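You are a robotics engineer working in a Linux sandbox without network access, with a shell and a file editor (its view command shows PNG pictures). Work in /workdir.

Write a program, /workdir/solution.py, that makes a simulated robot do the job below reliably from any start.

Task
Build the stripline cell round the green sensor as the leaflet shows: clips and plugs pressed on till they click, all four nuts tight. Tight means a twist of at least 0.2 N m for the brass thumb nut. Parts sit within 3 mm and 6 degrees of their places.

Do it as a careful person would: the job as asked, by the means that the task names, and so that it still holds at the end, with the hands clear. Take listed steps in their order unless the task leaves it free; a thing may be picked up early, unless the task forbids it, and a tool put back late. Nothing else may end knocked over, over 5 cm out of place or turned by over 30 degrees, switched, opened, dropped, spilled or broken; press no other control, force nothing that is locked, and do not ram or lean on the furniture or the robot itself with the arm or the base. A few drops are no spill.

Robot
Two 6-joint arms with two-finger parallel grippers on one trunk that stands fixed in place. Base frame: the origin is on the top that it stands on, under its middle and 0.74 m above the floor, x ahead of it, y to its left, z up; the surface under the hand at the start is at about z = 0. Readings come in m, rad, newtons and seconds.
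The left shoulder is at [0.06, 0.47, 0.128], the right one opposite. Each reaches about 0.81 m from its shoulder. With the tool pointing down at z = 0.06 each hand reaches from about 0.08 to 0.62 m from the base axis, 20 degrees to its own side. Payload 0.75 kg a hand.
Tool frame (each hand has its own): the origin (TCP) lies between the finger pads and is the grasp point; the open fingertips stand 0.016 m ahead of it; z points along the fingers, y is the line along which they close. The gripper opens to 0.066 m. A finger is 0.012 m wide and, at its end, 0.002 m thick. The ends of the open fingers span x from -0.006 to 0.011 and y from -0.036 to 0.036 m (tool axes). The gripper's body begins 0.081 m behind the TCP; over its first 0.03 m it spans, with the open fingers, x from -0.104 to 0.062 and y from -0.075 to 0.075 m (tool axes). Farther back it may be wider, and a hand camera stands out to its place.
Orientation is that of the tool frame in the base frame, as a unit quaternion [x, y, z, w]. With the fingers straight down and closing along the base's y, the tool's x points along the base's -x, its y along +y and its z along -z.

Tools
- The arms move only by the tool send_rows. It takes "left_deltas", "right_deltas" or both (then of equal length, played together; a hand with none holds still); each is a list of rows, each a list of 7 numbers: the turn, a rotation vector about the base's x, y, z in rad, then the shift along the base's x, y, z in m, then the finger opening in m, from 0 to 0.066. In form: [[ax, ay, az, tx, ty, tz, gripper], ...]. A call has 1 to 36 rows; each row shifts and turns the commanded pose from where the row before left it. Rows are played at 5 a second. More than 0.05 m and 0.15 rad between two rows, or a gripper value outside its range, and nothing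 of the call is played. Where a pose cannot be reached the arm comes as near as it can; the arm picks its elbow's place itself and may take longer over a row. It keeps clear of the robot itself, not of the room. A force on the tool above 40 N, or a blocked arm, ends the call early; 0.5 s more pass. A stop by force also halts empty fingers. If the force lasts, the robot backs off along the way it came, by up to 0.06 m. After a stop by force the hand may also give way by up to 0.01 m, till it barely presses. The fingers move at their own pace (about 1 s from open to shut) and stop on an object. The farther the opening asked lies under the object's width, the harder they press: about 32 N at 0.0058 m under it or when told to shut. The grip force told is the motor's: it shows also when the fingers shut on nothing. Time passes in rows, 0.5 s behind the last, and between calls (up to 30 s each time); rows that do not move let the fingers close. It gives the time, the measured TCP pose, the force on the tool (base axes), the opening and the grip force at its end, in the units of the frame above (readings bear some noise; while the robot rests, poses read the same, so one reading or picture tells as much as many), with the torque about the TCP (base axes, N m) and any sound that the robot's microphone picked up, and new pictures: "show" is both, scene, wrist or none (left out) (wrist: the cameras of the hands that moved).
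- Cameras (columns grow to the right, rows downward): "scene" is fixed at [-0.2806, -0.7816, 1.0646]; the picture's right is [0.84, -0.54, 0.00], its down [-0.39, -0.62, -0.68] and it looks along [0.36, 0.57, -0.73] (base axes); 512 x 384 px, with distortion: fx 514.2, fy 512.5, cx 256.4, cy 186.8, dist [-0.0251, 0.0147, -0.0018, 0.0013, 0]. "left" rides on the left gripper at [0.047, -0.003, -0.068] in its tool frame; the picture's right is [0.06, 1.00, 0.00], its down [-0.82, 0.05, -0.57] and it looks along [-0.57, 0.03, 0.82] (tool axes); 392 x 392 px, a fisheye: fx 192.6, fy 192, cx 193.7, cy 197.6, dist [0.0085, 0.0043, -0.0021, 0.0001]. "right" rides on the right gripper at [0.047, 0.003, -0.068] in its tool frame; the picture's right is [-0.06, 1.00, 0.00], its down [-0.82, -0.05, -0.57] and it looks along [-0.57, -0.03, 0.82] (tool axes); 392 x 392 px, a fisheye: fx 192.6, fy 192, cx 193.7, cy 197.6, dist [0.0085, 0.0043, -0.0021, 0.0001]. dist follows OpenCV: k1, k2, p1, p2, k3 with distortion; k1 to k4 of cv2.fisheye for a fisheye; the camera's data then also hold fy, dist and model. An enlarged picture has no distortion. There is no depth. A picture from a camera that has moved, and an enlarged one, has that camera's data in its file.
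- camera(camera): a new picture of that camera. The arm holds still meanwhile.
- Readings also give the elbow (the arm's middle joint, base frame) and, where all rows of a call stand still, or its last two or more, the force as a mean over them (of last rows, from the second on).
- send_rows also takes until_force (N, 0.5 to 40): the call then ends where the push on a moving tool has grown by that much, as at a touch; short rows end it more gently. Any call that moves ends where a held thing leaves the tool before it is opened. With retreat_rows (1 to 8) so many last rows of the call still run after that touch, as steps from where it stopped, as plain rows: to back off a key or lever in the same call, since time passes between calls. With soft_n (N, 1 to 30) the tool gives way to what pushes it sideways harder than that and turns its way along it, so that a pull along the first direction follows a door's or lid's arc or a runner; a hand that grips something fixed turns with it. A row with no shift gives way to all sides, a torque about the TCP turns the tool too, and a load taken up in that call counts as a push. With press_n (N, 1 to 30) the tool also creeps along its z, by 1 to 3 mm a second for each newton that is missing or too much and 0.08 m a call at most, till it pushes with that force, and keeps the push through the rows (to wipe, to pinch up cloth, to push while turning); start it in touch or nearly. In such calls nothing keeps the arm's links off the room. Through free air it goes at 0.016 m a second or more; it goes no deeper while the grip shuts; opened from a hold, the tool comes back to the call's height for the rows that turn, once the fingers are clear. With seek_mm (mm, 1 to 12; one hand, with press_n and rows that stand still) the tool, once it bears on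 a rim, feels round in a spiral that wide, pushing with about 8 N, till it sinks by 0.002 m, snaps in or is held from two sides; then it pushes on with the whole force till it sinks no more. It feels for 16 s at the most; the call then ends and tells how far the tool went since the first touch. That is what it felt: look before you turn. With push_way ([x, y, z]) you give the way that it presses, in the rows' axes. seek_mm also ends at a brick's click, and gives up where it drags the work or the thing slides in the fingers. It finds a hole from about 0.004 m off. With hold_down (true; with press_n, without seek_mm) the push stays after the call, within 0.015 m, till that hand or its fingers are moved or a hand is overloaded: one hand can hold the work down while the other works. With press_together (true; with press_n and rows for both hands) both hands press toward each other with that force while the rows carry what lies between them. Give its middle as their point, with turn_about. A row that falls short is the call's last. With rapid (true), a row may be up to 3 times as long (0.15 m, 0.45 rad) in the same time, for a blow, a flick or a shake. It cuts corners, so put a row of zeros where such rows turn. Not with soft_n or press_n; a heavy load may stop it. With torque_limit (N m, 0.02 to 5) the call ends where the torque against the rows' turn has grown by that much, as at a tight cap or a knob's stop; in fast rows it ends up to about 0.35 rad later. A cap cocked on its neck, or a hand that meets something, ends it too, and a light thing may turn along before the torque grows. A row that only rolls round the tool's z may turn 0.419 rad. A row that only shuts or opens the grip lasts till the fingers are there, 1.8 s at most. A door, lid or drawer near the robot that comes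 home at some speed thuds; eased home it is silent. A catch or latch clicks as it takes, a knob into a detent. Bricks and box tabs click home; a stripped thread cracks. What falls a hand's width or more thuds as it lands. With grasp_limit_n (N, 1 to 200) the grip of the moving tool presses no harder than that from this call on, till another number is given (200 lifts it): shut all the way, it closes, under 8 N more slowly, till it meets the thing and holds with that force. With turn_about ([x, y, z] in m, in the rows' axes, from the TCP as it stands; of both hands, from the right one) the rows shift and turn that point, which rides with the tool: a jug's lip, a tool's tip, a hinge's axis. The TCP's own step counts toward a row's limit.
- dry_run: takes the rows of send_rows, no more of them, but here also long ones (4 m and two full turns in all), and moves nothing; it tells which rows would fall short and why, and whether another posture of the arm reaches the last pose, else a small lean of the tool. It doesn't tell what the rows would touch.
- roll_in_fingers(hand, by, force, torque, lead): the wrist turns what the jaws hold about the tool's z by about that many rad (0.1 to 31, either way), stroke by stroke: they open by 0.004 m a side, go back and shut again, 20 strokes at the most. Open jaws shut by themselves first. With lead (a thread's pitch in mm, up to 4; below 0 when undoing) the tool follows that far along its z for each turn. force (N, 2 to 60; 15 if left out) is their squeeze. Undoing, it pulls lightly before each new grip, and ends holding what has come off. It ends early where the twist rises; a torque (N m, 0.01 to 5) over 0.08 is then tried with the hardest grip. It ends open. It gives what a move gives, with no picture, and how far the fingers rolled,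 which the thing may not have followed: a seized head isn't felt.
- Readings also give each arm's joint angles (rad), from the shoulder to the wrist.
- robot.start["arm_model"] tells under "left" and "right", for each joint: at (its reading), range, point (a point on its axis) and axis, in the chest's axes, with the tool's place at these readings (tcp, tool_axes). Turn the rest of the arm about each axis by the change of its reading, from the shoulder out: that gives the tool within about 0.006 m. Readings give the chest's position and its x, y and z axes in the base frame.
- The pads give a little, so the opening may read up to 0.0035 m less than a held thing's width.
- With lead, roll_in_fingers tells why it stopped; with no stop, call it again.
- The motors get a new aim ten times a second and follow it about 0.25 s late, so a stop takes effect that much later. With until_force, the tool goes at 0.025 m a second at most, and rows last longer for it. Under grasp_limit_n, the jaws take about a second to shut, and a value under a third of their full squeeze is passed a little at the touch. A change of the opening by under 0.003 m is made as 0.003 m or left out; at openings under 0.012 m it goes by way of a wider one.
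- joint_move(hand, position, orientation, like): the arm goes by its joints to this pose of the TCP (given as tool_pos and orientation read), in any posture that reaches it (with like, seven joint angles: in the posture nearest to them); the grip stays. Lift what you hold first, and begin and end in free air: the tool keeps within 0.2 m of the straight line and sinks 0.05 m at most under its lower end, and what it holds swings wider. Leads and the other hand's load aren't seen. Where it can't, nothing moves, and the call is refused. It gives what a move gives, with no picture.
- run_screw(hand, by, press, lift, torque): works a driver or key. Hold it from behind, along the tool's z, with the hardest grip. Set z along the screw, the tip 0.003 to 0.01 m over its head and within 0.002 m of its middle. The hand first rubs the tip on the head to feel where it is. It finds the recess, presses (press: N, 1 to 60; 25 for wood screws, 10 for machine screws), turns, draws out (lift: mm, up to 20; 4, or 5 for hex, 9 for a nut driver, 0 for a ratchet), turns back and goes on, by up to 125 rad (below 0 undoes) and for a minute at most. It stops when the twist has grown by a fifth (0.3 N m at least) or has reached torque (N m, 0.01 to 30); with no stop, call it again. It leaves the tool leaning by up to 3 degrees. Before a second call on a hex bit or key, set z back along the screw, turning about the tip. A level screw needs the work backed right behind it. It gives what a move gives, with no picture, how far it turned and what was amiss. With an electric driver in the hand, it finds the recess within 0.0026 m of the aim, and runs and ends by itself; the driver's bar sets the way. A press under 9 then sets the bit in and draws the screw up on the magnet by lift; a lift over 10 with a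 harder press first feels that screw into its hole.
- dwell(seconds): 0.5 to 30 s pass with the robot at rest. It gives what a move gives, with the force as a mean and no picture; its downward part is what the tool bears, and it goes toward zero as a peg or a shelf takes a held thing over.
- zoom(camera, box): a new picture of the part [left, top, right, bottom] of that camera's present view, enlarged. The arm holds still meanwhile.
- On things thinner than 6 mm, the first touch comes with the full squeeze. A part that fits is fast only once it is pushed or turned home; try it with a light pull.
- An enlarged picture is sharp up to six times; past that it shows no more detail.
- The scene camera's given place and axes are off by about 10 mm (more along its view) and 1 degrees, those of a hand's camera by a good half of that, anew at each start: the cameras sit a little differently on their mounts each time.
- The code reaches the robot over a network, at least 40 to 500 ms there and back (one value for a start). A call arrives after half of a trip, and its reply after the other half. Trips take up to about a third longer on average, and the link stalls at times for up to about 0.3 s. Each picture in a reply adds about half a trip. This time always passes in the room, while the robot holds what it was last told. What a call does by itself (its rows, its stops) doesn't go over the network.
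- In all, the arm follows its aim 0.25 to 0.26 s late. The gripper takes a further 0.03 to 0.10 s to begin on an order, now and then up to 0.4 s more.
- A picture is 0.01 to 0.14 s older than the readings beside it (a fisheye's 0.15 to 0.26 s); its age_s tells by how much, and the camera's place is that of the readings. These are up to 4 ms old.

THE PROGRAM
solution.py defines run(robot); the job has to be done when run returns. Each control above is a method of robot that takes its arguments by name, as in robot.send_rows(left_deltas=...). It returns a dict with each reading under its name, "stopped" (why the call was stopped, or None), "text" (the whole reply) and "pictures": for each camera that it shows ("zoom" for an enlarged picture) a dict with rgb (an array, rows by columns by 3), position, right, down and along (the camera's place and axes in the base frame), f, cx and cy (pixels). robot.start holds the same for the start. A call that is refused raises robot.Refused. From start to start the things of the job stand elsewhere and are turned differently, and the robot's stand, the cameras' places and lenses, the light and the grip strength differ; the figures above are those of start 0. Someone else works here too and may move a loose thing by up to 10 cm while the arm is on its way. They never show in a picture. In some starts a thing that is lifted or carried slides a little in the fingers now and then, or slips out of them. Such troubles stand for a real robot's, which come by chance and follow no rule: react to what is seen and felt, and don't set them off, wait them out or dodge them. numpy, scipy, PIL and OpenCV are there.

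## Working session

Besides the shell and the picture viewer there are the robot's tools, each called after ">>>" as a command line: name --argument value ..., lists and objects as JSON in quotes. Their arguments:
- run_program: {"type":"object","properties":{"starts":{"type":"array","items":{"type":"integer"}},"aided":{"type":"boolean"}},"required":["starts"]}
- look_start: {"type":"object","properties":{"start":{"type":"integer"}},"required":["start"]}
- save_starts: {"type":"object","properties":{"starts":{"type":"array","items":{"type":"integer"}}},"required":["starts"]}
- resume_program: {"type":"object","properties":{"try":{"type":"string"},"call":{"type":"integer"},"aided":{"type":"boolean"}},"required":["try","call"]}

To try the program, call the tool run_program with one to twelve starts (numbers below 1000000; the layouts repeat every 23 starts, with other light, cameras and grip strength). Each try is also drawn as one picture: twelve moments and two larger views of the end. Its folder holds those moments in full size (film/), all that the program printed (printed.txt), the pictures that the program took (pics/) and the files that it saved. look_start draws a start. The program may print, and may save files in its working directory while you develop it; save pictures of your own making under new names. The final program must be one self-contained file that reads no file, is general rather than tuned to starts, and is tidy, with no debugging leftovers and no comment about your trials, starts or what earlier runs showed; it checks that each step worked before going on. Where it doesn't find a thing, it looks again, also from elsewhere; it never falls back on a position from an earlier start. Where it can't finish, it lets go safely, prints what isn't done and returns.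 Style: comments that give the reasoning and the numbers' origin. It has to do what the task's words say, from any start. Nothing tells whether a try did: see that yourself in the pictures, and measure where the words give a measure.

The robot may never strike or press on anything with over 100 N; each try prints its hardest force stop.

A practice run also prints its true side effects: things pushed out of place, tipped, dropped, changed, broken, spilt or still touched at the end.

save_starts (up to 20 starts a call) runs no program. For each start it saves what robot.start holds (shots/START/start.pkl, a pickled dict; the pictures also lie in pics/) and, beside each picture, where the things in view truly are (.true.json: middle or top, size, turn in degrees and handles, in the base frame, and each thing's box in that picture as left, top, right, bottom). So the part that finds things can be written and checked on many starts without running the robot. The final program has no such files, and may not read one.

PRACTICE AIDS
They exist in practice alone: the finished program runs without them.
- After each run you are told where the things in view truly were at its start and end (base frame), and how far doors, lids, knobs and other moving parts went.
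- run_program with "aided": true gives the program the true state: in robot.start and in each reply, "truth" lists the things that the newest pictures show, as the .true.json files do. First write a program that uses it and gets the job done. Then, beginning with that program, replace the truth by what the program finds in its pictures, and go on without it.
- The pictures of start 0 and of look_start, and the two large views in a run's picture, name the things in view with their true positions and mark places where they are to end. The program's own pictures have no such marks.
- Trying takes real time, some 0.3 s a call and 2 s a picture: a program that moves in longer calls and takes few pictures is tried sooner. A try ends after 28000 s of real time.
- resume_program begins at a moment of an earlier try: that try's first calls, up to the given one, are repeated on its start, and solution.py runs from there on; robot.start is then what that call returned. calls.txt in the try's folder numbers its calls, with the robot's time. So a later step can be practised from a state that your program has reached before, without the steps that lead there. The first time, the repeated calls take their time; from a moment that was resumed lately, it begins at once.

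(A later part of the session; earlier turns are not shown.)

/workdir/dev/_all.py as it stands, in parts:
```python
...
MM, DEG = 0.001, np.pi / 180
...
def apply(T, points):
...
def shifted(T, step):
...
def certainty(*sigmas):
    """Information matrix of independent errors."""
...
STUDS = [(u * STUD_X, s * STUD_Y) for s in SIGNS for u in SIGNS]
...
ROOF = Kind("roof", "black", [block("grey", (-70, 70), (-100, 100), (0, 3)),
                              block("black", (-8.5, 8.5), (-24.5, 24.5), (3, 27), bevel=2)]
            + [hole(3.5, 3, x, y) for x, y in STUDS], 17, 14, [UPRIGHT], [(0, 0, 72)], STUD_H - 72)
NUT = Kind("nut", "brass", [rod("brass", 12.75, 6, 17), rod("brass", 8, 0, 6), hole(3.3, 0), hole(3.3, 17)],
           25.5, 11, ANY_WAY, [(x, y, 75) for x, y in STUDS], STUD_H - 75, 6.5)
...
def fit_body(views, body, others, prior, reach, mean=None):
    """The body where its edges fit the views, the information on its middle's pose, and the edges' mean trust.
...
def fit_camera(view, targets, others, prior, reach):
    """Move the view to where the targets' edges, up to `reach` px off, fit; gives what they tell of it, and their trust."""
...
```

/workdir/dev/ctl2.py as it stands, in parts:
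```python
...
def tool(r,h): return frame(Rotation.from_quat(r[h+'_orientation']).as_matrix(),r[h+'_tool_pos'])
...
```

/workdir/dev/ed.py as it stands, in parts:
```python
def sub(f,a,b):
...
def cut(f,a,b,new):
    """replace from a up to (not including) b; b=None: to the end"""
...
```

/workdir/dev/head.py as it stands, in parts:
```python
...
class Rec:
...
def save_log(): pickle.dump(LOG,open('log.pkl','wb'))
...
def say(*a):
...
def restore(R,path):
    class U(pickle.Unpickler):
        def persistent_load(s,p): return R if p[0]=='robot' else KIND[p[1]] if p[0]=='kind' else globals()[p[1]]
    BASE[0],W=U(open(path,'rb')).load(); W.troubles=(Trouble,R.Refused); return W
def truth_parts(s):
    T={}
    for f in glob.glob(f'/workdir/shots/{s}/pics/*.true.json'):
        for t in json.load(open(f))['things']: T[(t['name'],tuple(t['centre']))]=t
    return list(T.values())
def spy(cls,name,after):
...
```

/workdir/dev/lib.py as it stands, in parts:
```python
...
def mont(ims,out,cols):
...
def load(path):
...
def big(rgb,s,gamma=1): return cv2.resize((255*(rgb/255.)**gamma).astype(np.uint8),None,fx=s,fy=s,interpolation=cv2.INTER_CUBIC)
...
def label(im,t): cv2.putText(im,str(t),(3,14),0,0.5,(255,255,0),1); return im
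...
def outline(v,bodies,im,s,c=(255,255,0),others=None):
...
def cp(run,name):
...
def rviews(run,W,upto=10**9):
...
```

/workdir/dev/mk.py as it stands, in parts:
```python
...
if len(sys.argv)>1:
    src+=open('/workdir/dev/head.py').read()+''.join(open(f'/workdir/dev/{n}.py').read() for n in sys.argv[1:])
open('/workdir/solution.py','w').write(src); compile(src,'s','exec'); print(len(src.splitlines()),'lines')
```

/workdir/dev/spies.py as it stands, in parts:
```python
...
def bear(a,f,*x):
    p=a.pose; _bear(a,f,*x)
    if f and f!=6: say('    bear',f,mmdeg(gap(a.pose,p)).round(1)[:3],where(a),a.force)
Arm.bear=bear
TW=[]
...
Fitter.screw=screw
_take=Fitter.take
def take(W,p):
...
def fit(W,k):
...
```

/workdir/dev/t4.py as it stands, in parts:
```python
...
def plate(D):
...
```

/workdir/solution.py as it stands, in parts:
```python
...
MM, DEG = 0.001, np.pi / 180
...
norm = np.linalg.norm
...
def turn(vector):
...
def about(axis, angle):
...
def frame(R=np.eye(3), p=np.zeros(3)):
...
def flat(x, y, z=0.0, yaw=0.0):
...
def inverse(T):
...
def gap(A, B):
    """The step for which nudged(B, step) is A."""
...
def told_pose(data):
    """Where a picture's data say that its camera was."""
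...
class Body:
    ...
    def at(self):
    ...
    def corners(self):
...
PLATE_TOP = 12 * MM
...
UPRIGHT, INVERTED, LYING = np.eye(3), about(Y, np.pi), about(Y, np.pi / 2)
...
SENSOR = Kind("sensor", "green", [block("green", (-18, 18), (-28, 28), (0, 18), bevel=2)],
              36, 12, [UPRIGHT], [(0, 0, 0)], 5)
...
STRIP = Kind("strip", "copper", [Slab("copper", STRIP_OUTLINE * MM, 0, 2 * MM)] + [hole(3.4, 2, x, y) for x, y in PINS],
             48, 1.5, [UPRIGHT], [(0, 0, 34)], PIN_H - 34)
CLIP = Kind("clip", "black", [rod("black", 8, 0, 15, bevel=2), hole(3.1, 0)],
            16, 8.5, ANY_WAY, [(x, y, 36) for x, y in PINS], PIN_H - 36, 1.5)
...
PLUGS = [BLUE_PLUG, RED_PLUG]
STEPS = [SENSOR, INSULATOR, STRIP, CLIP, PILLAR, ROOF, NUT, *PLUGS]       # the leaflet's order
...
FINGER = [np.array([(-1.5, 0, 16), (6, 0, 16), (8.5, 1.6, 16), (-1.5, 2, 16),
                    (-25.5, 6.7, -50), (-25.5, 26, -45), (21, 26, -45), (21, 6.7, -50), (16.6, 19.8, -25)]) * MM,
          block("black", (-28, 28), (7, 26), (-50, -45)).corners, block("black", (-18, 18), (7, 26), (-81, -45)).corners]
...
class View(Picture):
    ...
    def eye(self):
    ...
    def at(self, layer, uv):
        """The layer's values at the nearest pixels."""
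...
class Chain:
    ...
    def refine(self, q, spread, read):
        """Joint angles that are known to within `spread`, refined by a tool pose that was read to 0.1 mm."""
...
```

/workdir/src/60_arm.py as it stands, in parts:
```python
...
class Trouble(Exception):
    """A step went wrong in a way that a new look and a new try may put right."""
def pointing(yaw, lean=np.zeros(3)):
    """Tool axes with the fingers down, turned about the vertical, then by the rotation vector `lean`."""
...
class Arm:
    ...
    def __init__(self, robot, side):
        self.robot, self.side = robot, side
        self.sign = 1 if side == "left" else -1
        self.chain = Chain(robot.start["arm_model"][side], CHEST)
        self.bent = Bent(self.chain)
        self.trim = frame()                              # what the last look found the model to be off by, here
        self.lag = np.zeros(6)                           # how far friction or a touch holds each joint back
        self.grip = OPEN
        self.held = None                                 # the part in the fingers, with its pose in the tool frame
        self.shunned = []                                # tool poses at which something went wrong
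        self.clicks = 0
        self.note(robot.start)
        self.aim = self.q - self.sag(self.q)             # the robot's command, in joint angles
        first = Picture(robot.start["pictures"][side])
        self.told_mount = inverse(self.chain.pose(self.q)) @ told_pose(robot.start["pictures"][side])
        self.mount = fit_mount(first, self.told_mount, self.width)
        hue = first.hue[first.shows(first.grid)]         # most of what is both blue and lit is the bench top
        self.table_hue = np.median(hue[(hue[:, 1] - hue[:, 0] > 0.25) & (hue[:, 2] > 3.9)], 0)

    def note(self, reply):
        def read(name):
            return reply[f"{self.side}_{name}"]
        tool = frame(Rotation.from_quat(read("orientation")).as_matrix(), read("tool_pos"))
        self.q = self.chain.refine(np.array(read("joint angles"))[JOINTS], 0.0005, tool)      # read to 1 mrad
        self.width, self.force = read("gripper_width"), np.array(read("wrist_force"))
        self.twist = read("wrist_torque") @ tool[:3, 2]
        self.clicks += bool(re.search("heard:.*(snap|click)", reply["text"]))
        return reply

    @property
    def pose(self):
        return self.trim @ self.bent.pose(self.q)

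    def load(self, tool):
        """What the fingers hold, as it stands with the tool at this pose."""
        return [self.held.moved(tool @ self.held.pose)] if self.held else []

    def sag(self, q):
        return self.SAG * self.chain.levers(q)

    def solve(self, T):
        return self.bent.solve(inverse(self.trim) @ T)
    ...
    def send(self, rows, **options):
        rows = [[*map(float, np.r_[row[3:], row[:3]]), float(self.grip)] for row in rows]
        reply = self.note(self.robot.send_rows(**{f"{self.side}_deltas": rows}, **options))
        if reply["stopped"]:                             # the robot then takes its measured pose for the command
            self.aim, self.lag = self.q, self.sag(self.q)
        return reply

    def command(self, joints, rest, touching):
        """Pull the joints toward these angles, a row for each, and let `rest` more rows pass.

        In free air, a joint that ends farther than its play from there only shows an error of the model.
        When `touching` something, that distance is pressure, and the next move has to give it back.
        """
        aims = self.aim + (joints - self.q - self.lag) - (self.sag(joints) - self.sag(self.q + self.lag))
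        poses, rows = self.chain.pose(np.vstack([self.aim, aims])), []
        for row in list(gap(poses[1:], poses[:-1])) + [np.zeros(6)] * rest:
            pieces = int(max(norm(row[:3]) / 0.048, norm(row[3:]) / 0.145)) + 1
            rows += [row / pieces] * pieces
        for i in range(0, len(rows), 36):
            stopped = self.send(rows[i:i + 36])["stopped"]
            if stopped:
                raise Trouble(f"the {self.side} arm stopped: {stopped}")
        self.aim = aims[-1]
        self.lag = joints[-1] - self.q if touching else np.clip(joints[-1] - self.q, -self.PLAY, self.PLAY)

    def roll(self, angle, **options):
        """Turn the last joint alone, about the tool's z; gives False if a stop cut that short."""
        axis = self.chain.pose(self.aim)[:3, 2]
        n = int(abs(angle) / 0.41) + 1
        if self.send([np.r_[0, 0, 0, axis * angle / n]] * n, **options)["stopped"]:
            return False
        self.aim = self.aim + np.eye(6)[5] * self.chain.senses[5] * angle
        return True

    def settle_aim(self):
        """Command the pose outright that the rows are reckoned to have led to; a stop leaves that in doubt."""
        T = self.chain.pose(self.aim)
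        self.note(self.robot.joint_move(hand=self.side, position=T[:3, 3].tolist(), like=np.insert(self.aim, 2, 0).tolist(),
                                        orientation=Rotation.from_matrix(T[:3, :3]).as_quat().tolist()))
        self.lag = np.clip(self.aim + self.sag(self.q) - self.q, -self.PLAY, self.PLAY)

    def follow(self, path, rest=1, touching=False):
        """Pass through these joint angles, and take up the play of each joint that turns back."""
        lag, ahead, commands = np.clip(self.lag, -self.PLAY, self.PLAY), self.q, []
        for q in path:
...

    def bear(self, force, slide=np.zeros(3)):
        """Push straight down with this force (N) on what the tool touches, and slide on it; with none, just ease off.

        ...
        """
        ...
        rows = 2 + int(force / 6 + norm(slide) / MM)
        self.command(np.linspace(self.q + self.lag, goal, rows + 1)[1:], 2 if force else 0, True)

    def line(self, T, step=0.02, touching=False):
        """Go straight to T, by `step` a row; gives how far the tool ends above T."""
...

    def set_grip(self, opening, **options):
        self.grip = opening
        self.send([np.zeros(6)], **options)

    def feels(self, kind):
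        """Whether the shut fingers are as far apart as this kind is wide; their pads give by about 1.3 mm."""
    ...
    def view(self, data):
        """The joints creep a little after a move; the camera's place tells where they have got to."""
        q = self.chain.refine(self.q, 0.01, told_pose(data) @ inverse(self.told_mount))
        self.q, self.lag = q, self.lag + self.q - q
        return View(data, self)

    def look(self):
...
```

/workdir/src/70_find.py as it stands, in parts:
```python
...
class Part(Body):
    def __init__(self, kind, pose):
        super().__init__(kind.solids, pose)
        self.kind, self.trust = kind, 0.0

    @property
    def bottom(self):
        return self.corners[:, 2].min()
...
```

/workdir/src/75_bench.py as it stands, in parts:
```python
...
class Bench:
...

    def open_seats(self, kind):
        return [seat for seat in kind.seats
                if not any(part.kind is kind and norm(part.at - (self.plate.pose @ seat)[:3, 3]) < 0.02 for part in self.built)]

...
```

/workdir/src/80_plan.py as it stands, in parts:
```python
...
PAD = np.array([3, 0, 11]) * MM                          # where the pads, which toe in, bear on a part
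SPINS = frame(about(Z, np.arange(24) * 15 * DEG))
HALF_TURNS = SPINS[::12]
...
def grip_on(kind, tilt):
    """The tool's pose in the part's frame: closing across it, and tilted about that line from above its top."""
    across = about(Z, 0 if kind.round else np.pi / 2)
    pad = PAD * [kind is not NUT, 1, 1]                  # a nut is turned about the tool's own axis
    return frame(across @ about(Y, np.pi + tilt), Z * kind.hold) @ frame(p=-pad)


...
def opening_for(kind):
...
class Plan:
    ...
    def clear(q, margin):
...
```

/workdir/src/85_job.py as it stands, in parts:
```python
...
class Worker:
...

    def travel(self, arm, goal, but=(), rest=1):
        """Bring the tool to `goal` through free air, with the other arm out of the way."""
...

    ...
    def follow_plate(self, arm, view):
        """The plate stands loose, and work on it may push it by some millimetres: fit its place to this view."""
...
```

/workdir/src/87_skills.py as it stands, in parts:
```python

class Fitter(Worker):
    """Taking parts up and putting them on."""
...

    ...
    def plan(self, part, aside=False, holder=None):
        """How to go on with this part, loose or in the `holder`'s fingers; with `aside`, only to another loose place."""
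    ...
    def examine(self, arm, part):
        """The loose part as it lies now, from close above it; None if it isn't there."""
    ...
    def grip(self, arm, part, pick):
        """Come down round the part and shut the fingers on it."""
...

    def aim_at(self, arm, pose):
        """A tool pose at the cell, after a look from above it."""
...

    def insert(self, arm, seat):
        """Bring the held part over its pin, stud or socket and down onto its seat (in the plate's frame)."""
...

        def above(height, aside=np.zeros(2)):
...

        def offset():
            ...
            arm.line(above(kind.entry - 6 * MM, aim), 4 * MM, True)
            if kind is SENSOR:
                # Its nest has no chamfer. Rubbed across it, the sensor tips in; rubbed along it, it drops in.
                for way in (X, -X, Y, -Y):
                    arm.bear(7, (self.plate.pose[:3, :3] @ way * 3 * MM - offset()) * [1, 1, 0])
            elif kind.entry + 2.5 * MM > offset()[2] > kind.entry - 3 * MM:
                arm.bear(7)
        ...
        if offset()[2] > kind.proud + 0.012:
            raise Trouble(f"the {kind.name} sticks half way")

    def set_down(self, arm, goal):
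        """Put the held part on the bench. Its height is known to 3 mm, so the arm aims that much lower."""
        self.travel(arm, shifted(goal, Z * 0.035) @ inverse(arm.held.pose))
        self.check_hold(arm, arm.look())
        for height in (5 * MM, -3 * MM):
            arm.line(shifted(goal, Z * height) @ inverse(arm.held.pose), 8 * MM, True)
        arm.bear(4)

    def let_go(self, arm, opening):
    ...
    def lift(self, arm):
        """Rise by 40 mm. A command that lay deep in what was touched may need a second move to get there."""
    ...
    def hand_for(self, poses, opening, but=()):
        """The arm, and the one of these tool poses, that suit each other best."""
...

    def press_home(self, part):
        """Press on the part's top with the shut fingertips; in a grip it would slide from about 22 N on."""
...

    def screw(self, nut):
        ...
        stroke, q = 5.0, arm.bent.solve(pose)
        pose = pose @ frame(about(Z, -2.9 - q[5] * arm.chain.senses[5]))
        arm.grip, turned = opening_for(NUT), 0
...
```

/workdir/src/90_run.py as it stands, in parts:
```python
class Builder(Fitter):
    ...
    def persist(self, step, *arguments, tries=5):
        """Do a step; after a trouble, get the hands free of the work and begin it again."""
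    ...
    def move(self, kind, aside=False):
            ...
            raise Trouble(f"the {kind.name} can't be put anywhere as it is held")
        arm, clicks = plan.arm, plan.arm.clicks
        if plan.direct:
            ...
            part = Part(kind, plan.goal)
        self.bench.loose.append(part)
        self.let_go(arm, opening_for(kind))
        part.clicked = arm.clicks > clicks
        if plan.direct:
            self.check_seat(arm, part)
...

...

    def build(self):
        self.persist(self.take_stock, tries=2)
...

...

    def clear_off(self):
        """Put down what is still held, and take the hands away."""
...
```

```bash
cd /workdir
cat > dev/t37.py <<'E'
from lib import *
def go(run,cprun,name,base,calls):
    W=cp(cprun,name); V=rviews(run,W); roof=[p for p in W.bench.built if p.kind is ROOF][0]
    for v in V:
        if v.call=='camera' and (calls is None or v.i+base in calls):
            best=[]
            for reach in (3,8,24):
                t=copy.copy(v); best.append((fit_camera(t,W.bench.cell,[],certainty(8*MM,8*MM,0.7*MM,0.002,0.002,0.04),reach)[1],t))
            tr,t=max(best,key=lambda b:b[0])
            if tr<0.5: continue
            fit_camera(t,[W.plate],W.bench.built,certainty([0.7*MM]*3,[0.003]*3),3)
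            r,info,trust=fit_body([t],roof,[b for b in W.bench.cell if b is not roof],certainty(0.5*MM,0.5*MM,3*MM,0.03,0.03,0.005),3*MM)
            h=apply(r.pose,[(x*MM,y*MM,0) for x,y in STUDS]); o=np.lexsort((h[:,1].round(2),h[:,0].round(1)))
            print(run,v.i+base,round(tr,2),round(trust,2),[f'({p[0]:.2f},{p[1]:.2f}) {p[2]/MM-84:.1f}' for p in h[o]])
go('036_start1','036_start1','nut0',346,None)
go('037_start1','036_start1','nut0',346,None)
go('039_start1','037_start1','nuts',421,None)
E
cd dev && python t37.py; grep -n -i "roof\|pillar" ../runs/026_start1/printed.txt | cut -c1-160 | tail -14;  tail -12 ../runs/026_start1/printed.txt | cut -c1-160
```

```text
036_start1 348 0.59 0.56 ['(0.23,-0.08) 0.5', '(0.23,0.03) 0.2', '(0.34,-0.07) 0.8', '(0.34,0.03) 0.5']
036_start1 354 0.61 0.66 ['(0.23,-0.08) 4.7', '(0.23,0.03) 2.0', '(0.34,-0.07) 3.5', '(0.34,0.03) 0.8']
036_start1 362 0.63 0.71 ['(0.23,-0.08) 5.1', '(0.23,0.03) 2.1', '(0.34,-0.07) 4.0', '(0.34,0.03) 1.0']
036_start1 366 0.58 0.65 ['(0.23,-0.07) -0.2', '(0.22,0.03) -0.9', '(0.34,-0.07) -0.4', '(0.34,0.03) -1.1']
036_start1 404 0.62 0.65 ['(0.23,-0.08) 2.4', '(0.23,0.03) -0.0', '(0.34,-0.07) 1.1', '(0.34,0.03) -1.4']
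036_start1 412 0.62 0.64 ['(0.23,-0.07) 3.3', '(0.23,0.03) 2.7', '(0.34,-0.07) 2.9', '(0.34,0.03) 2.4']
036_start1 424 0.65 0.71 ['(0.23,-0.07) 3.0', '(0.23,0.03) 2.1', '(0.34,-0.07) 2.4', '(0.34,0.03) 1.5']
036_start1 428 0.55 0.63 ['(0.23,-0.08) 1.2', '(0.23,0.03) 0.2', '(0.34,-0.08) 1.2', '(0.34,0.03) 0.2']
036_start1 438 0.56 0.63 ['(0.23,-0.08) 1.1', '(0.23,0.03) -0.1', '(0.34,-0.08) 0.9', '(0.34,0.03) -0.4']
036_start1 447 0.59 0.65 ['(0.23,-0.08) 0.8', '(0.23,0.03) -0.7', '(0.34,-0.08) 0.6', '(0.34,0.03) -0.9']
036_start1 457 0.57 0.63 ['(0.23,-0.08) 1.6', '(0.22,0.03) 0.4', '(0.34,-0.07) 1.4', '(0.34,0.03) 0.2']
036_start1 466 0.56 0.63 ['(0.23,-0.08) 1.6', '(0.23,0.03) 0.4', '(0.34,-0.07) 1.4', '(0.34,0.03) 0.2']
037_start1 348 0.58 0.55 ['(0.23,-0.08) 0.7', '(0.23,0.03) 0.1', '(0.34,-0.07) 1.3', '(0.34,0.03) 0.7']
037_start1 354 0.61 0.67 ['(0.23,-0.08) 4.7', '(0.23,0.03) 1.7', '(0.34,-0.07) 3.7', '(0.34,0.03) 0.8']
037_start1 362 0.63 0.66 ['(0.23,-0.08) 5.2', '(0.23,0.03) 2.5', '(0.34,-0.07) 3.7', '(0.34,0.03) 1.0']
037_start1 365 0.51 0.41 ['(0.23,-0.08) -1.2', '(0.23,0.03) 0.7', '(0.34,-0.07) -2.5', '(0.34,0.03) -0.6']
037_start1 373 0.63 0.64 ['(0.23,-0.08) 3.6', '(0.23,0.03) 0.7', '(0.34,-0.07) 3.9', '(0.34,0.03) 1.0']
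037_start1 381 0.64 0.7 ['(0.23,-0.08) 4.1', '(0.23,0.03) 0.9', '(0.34,-0.07) 4.1', '(0.34,0.03) 0.9']
037_start1 390 0.62 0.66 ['(0.23,-0.07) 1.1', '(0.23,0.03) -1.5', '(0.34,-0.07) 1.5', '(0.34,0.03) -1.0']
037_start1 400 0.63 0.63 ['(0.22,-0.07) 5.1', '(0.22,0.03) 9.3', '(0.33,-0.07) 2.8', '(0.33,0.03) 7.1']
037_start1 410 0.58 0.63 ['(0.23,-0.08) 4.7', '(0.22,0.03) 6.6', '(0.34,-0.07) 2.7', '(0.34,0.03) 4.6']
037_start1 420 0.56 0.59 ['(0.23,-0.07) 8.4', '(0.22,0.03) 11.4', '(0.34,-0.07) 4.0', '(0.33,0.03) 6.9']
039_start1 423 0.6 0.67 ['(0.23,-0.07) 1.4', '(0.23,0.03) 0.8', '(0.34,-0.07) 1.4', '(0.34,0.03) 0.8']
039_start1 424 0.61 0.68 ['(0.23,-0.07) 1.4', '(0.23,0.03) 0.9', '(0.34,-0.07) 1.2', '(0.34,0.03) 0.7']
039_start1 481 0.72 0.7 ['(0.23,-0.08) 2.1', '(0.23,0.03) 1.5', '(0.34,-0.07) 1.1', '(0.34,0.03) 0.6']
039_start1 484 0.67 0.64 ['(0.23,-0.08) 0.5', '(0.23,0.03) 0.7', '(0.34,-0.08) 1.1', '(0.34,0.03) 1.3']
039_start1 485 0.67 0.64 ['(0.23,-0.08) 0.5', '(0.23,0.03) 0.6', '(0.34,-0.08) 1.1', '(0.34,0.03) 1.1']
039_start1 644 0.69 0.67 ['(0.23,-0.08) 6.4', '(0.23,0.03) 2.3', '(0.34,-0.07) 5.7', '(0.34,0.03) 1.6']
039_start1 647 0.69 0.74 ['(0.23,-0.08) 0.5', '(0.23,0.03) 0.8', '(0.34,-0.08) 1.1', '(0.34,0.03) 1.4']
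039_start1 648 0.69 0.74 ['(0.23,-0.08) 0.5', '(0.23,0.03) 0.8', '(0.34,-0.08) 1.1', '(0.34,0.03) 1.4']
039_start1 813 0.6 0.67 ['(0.23,-0.08) 3.3', '(0.22,0.03) 6.2', '(0.34,-0.07) 1.6', '(0.33,0.03) 4.6']
039_start1 817 0.61 0.76 ['(0.23,-0.08) 0.1', '(0.23,0.03) 3.7', '(0.34,-0.07) 1.4', '(0.34,0.03) 5.0']
039_start1 818 0.61 0.76 ['(0.23,-0.08) 0.2', '(0.23,0.03) 3.6', '(0.34,-0.07) 1.6', '(0.34,0.03) 5.0']
039_start1 985 0.55 0.71 ['(0.23,-0.08) 3.4', '(0.23,0.03) 3.2', '(0.34,-0.08) 2.9', '(0.34,0.03) 2.7']
73:[229]   seen pillar l [0.47 0.83 0.22] 0.66 U 10.37
74:[229] pillar left 0.32 0.0 0.0
81:[251]   seen pillar l [-0.38  0.54 -0.57] 0.63 U 9.82
82:[251] pillar left 0.37 0.0 0.0
89:[274]   seen pillar l [-1.69  1.33 -0.06] 0.65 U 9.43
90:[277]   seen pillar l [ 0.4   0.8  -0.15] 0.72 U 9.28
91:[277] pillar left 0.7 10.0 10.0
98:[301]   seen pillar l [-1.59  3.48 -0.28] 0.67 U 9.89
99:[301] pillar left 1.03 20.0 20.0
106:[326]   seen roof r [ 0.92  0.13 -0.45] 0.77 U 12.92
107:[326] roof right 0.06 0.32 0.0
  File "<frozen runpy>", line 88, in _run_code
  File "solution.py", line 1843, in run
    W.take(plan); c=a.clicks; W.insert(a,plan.goal); p=a.held.moved(plan.goal); W.bench.built.append(p); W.let_go(a,opening_for(kind))
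    ~~~~~~^^^^^^
  File "solution.py", line 1653, in take
    self.grip(arm, part, plan.pick)
    ~~~~~~~~~^^^^^^^^^^^^^^^^^^^^^^
  File "solution.py", line 1645, in grip
    raise Trouble(f"a finger landed on the {part.kind.name}")
<run_path>.Trouble: a finger landed on the red plug
```

```bash
cd /workdir/dev && cat > t38.py <<'E'
from lib import *
for run in ('037_start1','038_start1','039_start1'):
    L=load(run); t=[(r['wall'],r.get('t')) for n,k,r in L[1:] if n=='send_rows']
    w=np.array([x[0] for x in t]); rt=np.diff([x[1] for x in t])
    print(run,len(w),'wall',w.sum().round(),'robot',rt.sum().round(),'max',np.sort(w)[-3:].round(1),'median ratio',np.median(w[1:]/rt).round(2), [round(float(np.median((w[1:]/rt)[i:i+100])),1) for i in range(0,len(rt),100)])
print(L[0][2]['arm_model']['right']['range'])
E
python t38.py; nproc; uptime
```

```text
037_start1 47 wall 89.0 robot 89.0 max [3.7 3.7 4.6] median ratio 0.87 [0.9]
038_start1 177 wall 805.0 robot 204.0 max [17.1 17.7 17.9] median ratio 5.08 [5.0, 5.2]
039_start1 545 wall 1785.0 robot 573.0 max [12.4 12.8 12.9] median ratio 3.94 [3.5, 4.5, 3.7, 3.9, 3.9, 4.0]
[[-3.05433, 3.05433], [-1.81514, 1.22173], [0.0, 0.0], [0.03491, 3.10669], [-3.05433, 3.05433], [-1.8326, 2.19911], [-3.05433, 3.05433]]
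2
 13:00:56 up  9:58,  0 users,  load average: 0.21, 0.12, 0.05
```

```bash
cd /workdir/dev && cat > t39.py <<'E'
from lib import *
from scipy.optimize import minimize
W=cp('037_start1','nuts'); V=[v for v in rviews('039_start1',W) if v.call=='camera' and v.i+421 in (644,647,813,817,985)]
roof=[p for p in W.bench.built if p.kind is ROOF][0]
for p in W.bench.built:
    if p.kind is NUT: p.pose=shifted(p.pose,Z*-6*MM)
ims=[]
for v in V:
    fit_camera(v,W.bench.cell,[],certainty(8*MM,8*MM,0.7*MM,0.002,0.002,0.04),8)
    fit_camera(v,[b for b in W.bench.cell if b is not roof],[roof],certainty([2*MM]*3,[0.007]*3),3)
    im=big(v.rgb,2)
    for b in W.bench.cell: outline(v,[b],im,2,others=[o for o in W.bench.cell if o is not b])
    ims.append(label(im[:520],v.i+421))
mont(ims[:4],'/workdir/tmp/m.png',2)
E
python t39.py
```

```text
(no output)
```

View /workdir/tmp/m.png

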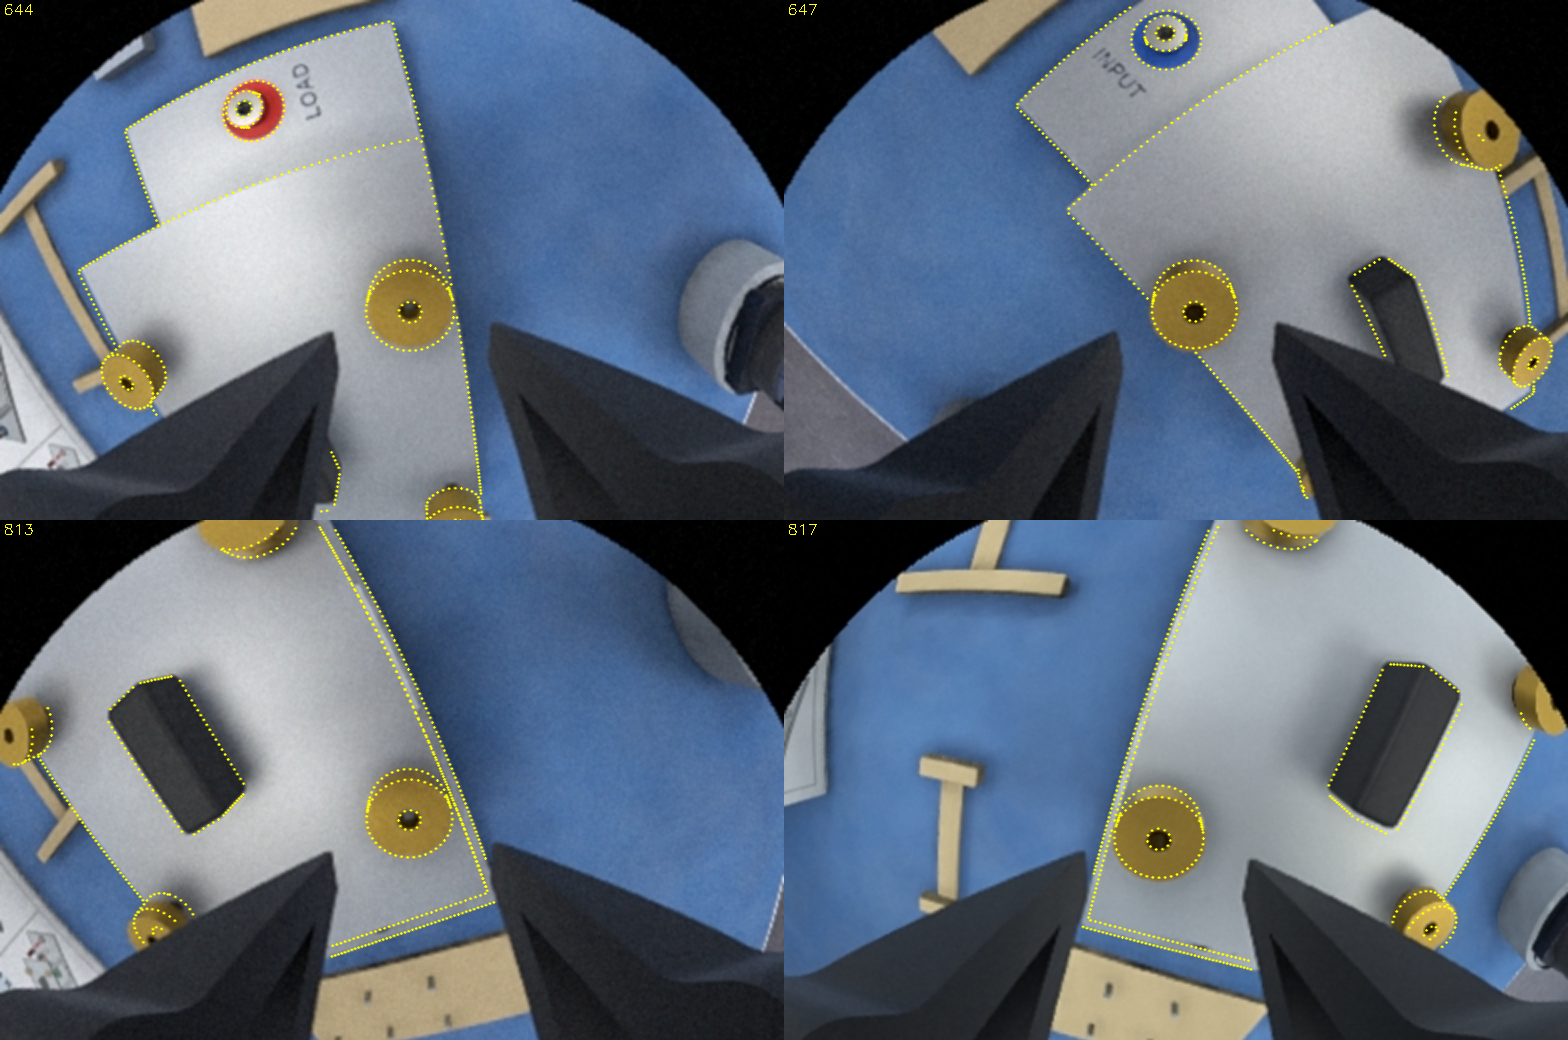

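```bash
cd /workdir/dev && cat > t38.py <<'E'
from lib import *
def show(run,base,a,b):
    L=load(run); out=[]
    for i in range(2,len(L)):
        n,k,r=L[i]
        if a<=i+base<=b and n=='send_rows':
            j=i-1
            while 't' not in L[j][2]: j-=1
            dt=r['t']-L[j][2]['t']; out.append(f"{i+base}:{r['wall']:.1f}/{dt:.1f}")
    print(run,' '.join(out))
show('039_start1',421,422,436); show('039_start1',421,476,492); show('039_start1',421,638,656); show('036_start1',346,366,412)
E
python t38.py
```

```text
039_start1 426:1.4/3.5 427:0.6/1.0 428:2.1/1.0 429:2.9/1.0 430:10.5/3.1 431:3.1/1.0 432:1.6/1.0 433:1.8/3.2 434:2.0/1.0 435:11.3/3.3 436:1.6/0.9
039_start1 476:2.7/0.8 477:3.1/0.8 478:3.6/1.0 479:1.6/0.9 480:0.6/1.2 483:4.2/8.9 487:1.3/3.7 488:2.6/1.0 489:5.6/1.4 490:12.8/3.2 491:3.9/1.0 492:1.8/0.9
039_start1 638:3.3/0.8 639:3.2/0.7 640:3.2/0.8 641:4.3/1.0 642:2.0/1.0 643:0.8/1.4 646:3.9/7.3 650:3.1/3.8 651:2.9/1.0 652:0.5/1.0 653:2.1/1.0 654:3.3/1.0 655:12.1/3.1 656:3.8/1.0
036_start1 368:1.2/2.2 369:2.2/1.0 370:5.0/1.5 371:14.2/4.4 372:3.0/1.0 373:1.2/1.0 374:1.8/3.2 375:2.7/1.1 376:9.8/3.2 377:1.8/1.0 378:2.1/3.3 379:2.1/1.0 380:10.3/3.2 381:1.6/0.9 382:1.7/3.3 383:1.9/1.0 384:5.1/1.6 385:13.9/3.6 386:5.0/1.0 387:2.3/1.0 388:2.0/3.2 389:2.6/1.0 390:4.7/1.0 391:4.8/1.0 392:3.1/0.7 393:3.2/0.8 394:2.9/0.8 395:3.1/0.9 396:2.5/0.8 397:2.7/0.8 398:3.1/0.8 399:4.4/0.8 400:3.5/0.9 401:2.0/1.0 402:0.9/1.4 403:2.2/3.8 406:1.8/2.9 407:0.6/1.0 408:0.7/1.0 409:0.9/1.0 410:1.6/1.5 411:3.5/3.5
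```

```bash
cd /workdir && python - <<'E'
import sys; sys.path.insert(0,'dev')
from ed import *
A='src/60_arm.py'
sub(A,'''        self.lag = np.zeros(6)                           # how far friction or a touch holds each joint back
''','')
sub(A,'''        self.aim = self.q - self.sag(self.q)             # the robot's command, in joint angles
''','''        self.aim = self.q - self.sag(self.q)             # the robot's command, in joint angles
        self.pull = self.q                               # where that would bring the joints, but for friction or a touch
''')
sub(A,'self.aim, self.lag = self.q, self.sag(self.q)','self.aim, self.pull = self.q, self.q + self.sag(self.q)')
sub(A,'aims = self.aim + (joints - self.q - self.lag) - (self.sag(joints) - self.sag(self.q + self.lag))','aims = self.aim + (joints - self.pull) - (self.sag(joints) - self.sag(self.pull))')
sub(A,'''        self.aim = aims[-1]
        self.lag = joints[-1] - self.q if touching else np.clip(joints[-1] - self.q, -self.PLAY, self.PLAY)
''','''        self.aim, self.pull = aims[-1], joints[-1] if touching else self.within_play(joints[-1])

    def within_play(self, q):
        return np.clip(q, self.q - self.PLAY, self.q + self.PLAY)

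    @property
    def wrist(self):
        """How far the last joint is turned about the tool's z."""
        return self.q[5] * self.chain.senses[5]
''')
sub(A,'''        self.aim = self.aim + np.eye(6)[5] * self.chain.senses[5] * angle
''','''        step = np.eye(6)[5] * self.chain.senses[5] * angle
        self.aim, self.pull = self.aim + step, self.pull + step
''')
sub(A,'self.lag = np.clip(self.aim + self.sag(self.q) - self.q, -self.PLAY, self.PLAY)','self.pull = self.within_play(self.aim + self.sag(self.q))')
sub(A,'lag, ahead, commands = np.clip(self.lag, -self.PLAY, self.PLAY), self.q, []','lag, ahead, commands = self.within_play(self.pull) - self.q, self.q, []')
sub(A,'np.linspace(self.q + self.lag, goal, rows + 1)','np.linspace(self.pull, goal, rows + 1)')
sub(A,'''        q = self.chain.refine(self.q, 0.01, told_pose(data) @ inverse(self.told_mount))
        self.q, self.lag = q, self.lag + self.q - q
''','''        self.q = self.chain.refine(self.q, 0.01, told_pose(data) @ inverse(self.told_mount))
''')
sub(A,'''    def set_grip(self, opening, **options):
        self.grip = opening
        self.send([np.zeros(6)], **options)''','''    def set_grip(self, opening):
        self.grip = opening
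        self.send([np.zeros(6)])''')
sub(A,'''        self.twist = read("wrist_torque") @ tool[:3, 2]''','''        self.twist = -(read("wrist_torque") @ tool[:3, 2])      # against a turn about the tool's z''')
sub('src/80_plan.py','''    pad = PAD * [kind is not NUT, 1, 1]                  # a nut is turned about the tool's own axis
    return frame(across @ about(Y, np.pi + tilt), Z * kind.hold) @ frame(p=-pad)''','''    return frame(across @ about(Y, np.pi + tilt), Z * kind.hold) @ frame(p=-PAD)''')
sub('src/70_find.py','''        self.kind, self.trust = kind, 0.0
''','''        self.kind, self.trust = kind, 0.0
        self.clicks = 0                                  # how many had been heard before it was put on
        self.turned = 0.0                                # how far a nut has been screwed on (rad)
''')
sub('src/85_job.py','''    def travel(self, arm, goal, but=(), rest=1):''','''    @property
    def clicks(self):
        return sum(arm.clicks for arm in self.arms)

    def travel(self, arm, goal, but=(), rest=1):''')
S='src/87_skills.py'
sub(S,'''            if kind is SENSOR:
                # Its nest has no chamfer. Rubbed across it, the sensor tips in; rubbed along it, it drops in.
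                for way in (X, -X, Y, -Y):
                    arm.bear(7, (self.plate.pose[:3, :3] @ way * 3 * MM - offset()) * [1, 1, 0])
''','''            if kind is SENSOR:                           # rubbed across its nest it tips in; rubbed along, it drops in
                self.rub(arm, above(0), 3 * MM)
''')
sub(S,'''            raise Trouble(f"the {kind.name} sticks half way")
''','''            raise Trouble(f"the {kind.name} sticks half way")
        if kind is ROOF:                                 # it can hang on its studs, 3 mm short of the pillars
            self.rub(arm, arm.pose, 2 * MM)

    def rub(self, arm, pose, reach):
        """Push lightly, and slide the tool to both sides of this pose: across the plate, along it, and back."""
        for way in (X, -X, Y, -Y, 0 * X):
            arm.bear(7, (self.plate.pose[:3, :3] @ way * reach + (pose - arm.pose)[:3, 3]) * [1, 1, 0])
''')
s=open(S).read(); i=s.index('    def press_home(')
open(S,'w').write(s[:i]+'''    def hover(self, arm, pose, part):
        """Go over a tool pose at a part that is built in; gives that pose as a close look at the part corrects it."""
        self.travel(arm, shifted(pose, Z * 0.04))
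        arm.settle_aim()
        own = inverse(part.pose) @ pose
        self.follow_plate(arm, arm.look())
        seen = self.examine(arm, part)
        if not seen or not self.in_place(seen, part):
            self.bench.built.remove(part)
            self.bench.loose += filter(None, [seen])
            self.last_spot = part.middle
            raise Trouble(f"the {part.kind.name} is not on its seat")
        return shifted(part.pose @ own, (seen.middle - part.middle) * [1, 1, 0])

    @staticmethod
    def in_place(seen, part):
        return seen.rest is UPRIGHT and norm(gap(seen.pose, part.pose) / [0.004, 0.004, 0.008, 0.15, 0.15, np.inf]) < 1

    def press_home(self, part):
        """Press on the part's top with the shut fingertips; in a grip it would slide from about 22 N on."""
        top = np.r_[part.at[:2], part.corners[:, 2].max()]
        tips = frame(p=-FINGER[0][:2].mean(0))
        poses = np.concatenate([frame(p=top) @ SPINS @ frame(pointing(0, Y * lean * DEG)) @ tips for lean in (0, -10, 10)])
        arm, pose = self.hand_for(poses, opening_for(part.kind), [part])
        arm.grip = opening_for(part.kind)
        pose = self.hover(arm, pose, part)
        arm.set_grip(0)
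        arm.reach(shifted(pose, Z * 6 * MM), 1.5 * MM, 3 * MM)
        arm.line(shifted(pose, Z * -2 * MM), 4 * MM, True)
        for force in (18, 30):                           # push fits take up to 25 N; the robot stops at 40 N
            if self.clicks == part.clicks:
                arm.bear(force)
        arm.bear(0)
        self.lift(arm)
        if self.clicks == part.clicks:
            arm.shunned.append(pose)
            raise Trouble(f"the {part.kind.name} does not click")

    def shake_roof(self, roof):
        """Take the roof by its handle, and rub it down onto the pillars."""
        arm, pose = self.hand_for(roof.pose @ HALF_TURNS @ grip_on(ROOF, 0), opening_for(ROOF), [roof])
        arm.grip = opening_for(ROOF)
        self.grip(arm, roof, self.hover(arm, pose, roof))
        self.rub(arm, arm.pose, 2 * MM)
        self.let_go(arm, opening_for(ROOF))

    def grip_nut(self, nut, wrist):
        """Grip a nut on its stud with the wrist at this angle; gives the arm, and the twist that its friction reads as."""
        # The nut has to be on the tool's axis. The fingertips stay 4.5 mm over the roof as it runs down between them.
        spot = np.r_[nut.at[:2], PLATE_TOP + NUT.seats[0][2, 3] + 4.5 * MM + FINGER[0][0, 2]]
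        arm, pose = self.hand_for(frame(p=spot) @ SPINS @ frame(INVERTED), opening_for(NUT), [nut])
        pose = pose @ frame(about(Z, wrist - arm.bent.solve(pose)[5] * arm.chain.senses[5]), -0.8 * MM * about(Z, wrist) @ X * 0)
        pose = pose @ frame(p=-0.8 * MM * X)             # the pads' middle is a little off that axis
        arm.grip, idle = opening_for(NUT), []
        pose = self.hover(arm, pose, nut)
        for _ in range(4):
            arm.roll(0.02)
            idle.append(arm.twist)
        self.grip(arm, nut, pose)
        return arm, np.mean(idle[1:])

    def turn_nut(self, arm, nut, angle, **options):
        """Turn the gripped nut on, with a new grip first if the wrist has no room; gives False if it blocked."""
        if arm.wrist + angle > WRIST_END + 0.05:
            arm.set_grip(opening_for(NUT))
            arm.roll(-WRIST_END - arm.wrist)
            arm.set_grip(0)
        if not arm.feels(NUT):
            raise Trouble("the nut has left the fingers")
        start = arm.wrist
        free = arm.roll(angle, **options)
        nut.turned += arm.wrist - start
        return free

    def screw(self, nut):
        """Run the nut down and tighten it."""
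        arm, idle = self.grip_nut(nut, -WRIST_END)
        free = True
        while free and nut.turned < RUN_DOWN - 3:
            first = nut.turned < 1                       # the thread takes only under a light push
            if first:
                arm.bear(4)
            free = self.turn_nut(arm, nut, 2 * WRIST_END, torque_limit=0.2) and arm.twist - idle < 0.2
            if first:
                arm.bear(0)
        # On its seat the nut's twist grows by 0.7 N m for each rad. A reading scatters by 0.025 N m, so the last two
        # count. From about 0.35 N m on the pads ride over the nut's corners, so they are not turned on for long.
        twists, strained = [0, 0], 0
        while min(twists[-2:]) < 0.27 and strained < 16 and len(twists) < 110:
            strained = strained + 1 if max(twists[-2:]) > 0.12 else 0
            self.turn_nut(arm, nut, 0.04 if strained or len(twists) < 4 else 0.2)
            twists.append(arm.twist - idle)
        self.let_go(arm, opening_for(NUT))
        if np.minimum(twists[1:], twists[:-1]).max() < 0.22:
            nut.turned = min(nut.turned, RUN_DOWN - 4)
            raise Trouble("a nut does not get tight")

    def loosen(self, nut):
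        """Back the nut off by nearly a turn."""
        arm, _ = self.grip_nut(nut, WRIST_END)
        self.turn_nut(arm, nut, -2 * WRIST_END)
        self.let_go(arm, opening_for(NUT))
''')
sub(S,'''arm.chain.senses[5]), -0.8 * MM * about(Z, wrist) @ X * 0)''','''arm.chain.senses[5]))''')
sub(S,'''class Fitter(Worker):''','''WRIST_END = 2.9                                          # the last joint turns 3.05 rad each way
RUN_DOWN = 12 * np.pi                                    # a nut goes 6 mm from the thread's start to the roof, 1 mm a turn


class Fitter(Worker):''')
s=open(S).read(); i=s.index('    def aim_at('); j=s.index('    def insert(')
open(S,'w').write(s[:i]+s[j:])
R='src/90_run.py'
sub(R,'arm, clicks = plan.arm, plan.arm.clicks','arm, clicks = plan.arm, self.clicks')
sub(R,'''        self.bench.loose.append(part)
        self.let_go(arm, opening_for(kind))
        part.clicked = arm.clicks > clicks
''','''        part.clicks = clicks
        self.bench.loose.append(part)
        self.let_go(arm, opening_for(kind))
''')
cut(R,'    def build(self):','    def clear_off','''    def fit_all(self, kind):
        """Fill this kind's seats, and press home what has to click."""
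        for part in self.bench.on_seats(kind):
            if kind in CLICKING and self.clicks == part.clicks:
                self.press_home(part)
        if self.bench.open_seats(kind):
            self.fit(kind)

    def build(self):
        self.persist(self.take_stock, tries=2)
        for kind in STEPS:
            if kind is STRIP:
                self.persist(self.uncover_strip)
            for count in range(len(kind.seats)):
                self.persist(self.fill, kind, count + 1, tries=8)
            if kind is NUT:
                self.tighten_nuts()
            self.done.append(kind)

    def fill(self, kind, count):
        """See to it that this many parts of a kind are on their seats, and have clicked where they should."""
        while len(self.bench.on_seats(kind)) < count:
            self.fit(kind)
        part = self.bench.on_seats(kind)[-1]
        if kind in (CLIP, *PLUGS) and self.clicks == part.clicks:
            self.press_home(part)

    def tighten_nuts(self):
        """Go round the nuts till each has been found tight after the last one that gave."""
        def visit(index):
            self.fill(NUT, len(NUT.seats))
            nut = self.bench.on_seats(NUT)[index]
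            before = nut.turned
            self.screw(nut)
            nut.pose = flat(*nut.at[:2], PLATE_TOP + NUT.seats[0][2, 3])
            return nut, nut.turned - before

        tight = 0
        for index in list(range(len(NUT.seats))) * 5:
            nut, gave = self.persist(visit, index)
            tight = tight + 1 if gave < 1 else 1
            if nut.turned < RUN_DOWN - 5:                # blocked nearly 1 mm early or more: the roof hangs on a stud
                for other in self.bench.on_seats(NUT):
                    if other.turned:
                        self.persist(self.loosen, other)
                self.persist(self.shake_roof, *self.bench.on_seats(ROOF))
                tight = 0
            if tight == len(NUT.seats):
                return
        raise Trouble("the nuts keep coming loose")

''')
s=open(R).read(); i=s.index('    def fit_all('); j=s.index('    def build(')
open(R,'w').write(s[:i]+s[j:])
sub('src/75_bench.py','''    def open_seats(self, kind):
        return [seat for seat in kind.seats
                if not any(part.kind is kind and norm(part.at - (self.plate.pose @ seat)[:3, 3]) < 0.02 for part in self.built)]''','''    def on_seats(self, kind):
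        return [part for part in self.built if part.kind is kind]

    def open_seats(self, kind):
        return [seat for seat in kind.seats
                if not any(norm(part.at - (self.plate.pose @ seat)[:3, 3]) < 0.02 for part in self.on_seats(kind))]''')
D='dev/spies.py'
cut(D,'TW=[]','_take=Fitter.take','''TW=[]
spy(Arm,'roll',lambda r,a,ang,**k:(ang>0 and TW.append(('' if ang<0.1 else '*' if ang<1 else f'[{(a.pose[2,3]-.1075)/MM:.0f}]')+f'{100*a.twist:.0f}'+('' if r else 'STOP'))))
_screw=Fitter.screw
def screw(W,n):
    TW.clear(); t=n.turned
    try: return _screw(W,n)
    finally: say('screw',n.at[:2],t,n.turned,' '.join(TW))
Fitter.screw=screw
spy(Worker,'follow_plate',lambda r,W,a,v:max(W.trusts)<0.52 and say('  weak plate',np.array(W.trusts)))
''')
sub(D,"if f and f!=6:","if f and f!=4:")
sub('dev/head.py','''W.troubles=(Trouble,R.Refused); return W''','''W.troubles=(Trouble,R.Refused)
    for a in W.arms:
        if 'lag' in a.__dict__: a.pull=a.q+a.__dict__.pop('lag')
    for p in W.bench.built+W.bench.loose: p.__dict__.setdefault('turned',0.0); p.__dict__.setdefault('clicks',0)
    return W''')
E
cat > dev/m2.py <<'E'
def run(robot):
    R=Rec(robot)
    try:
        W=restore(R,'/workdir/runs/037_start1/cp_nuts.pkl')
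        W.shake_roof(*W.bench.on_seats(ROOF))
        del STEPS[:6]; type(W).take_stock=lambda s:None
        W.build(); W.clear_off()
    finally: save_log()
E
python dev/mk.py spies m2; python -m pyflakes solution.py 2>/dev/null | head; grep -n "\.lag" src/*.py
```

```text
2352 lines
```

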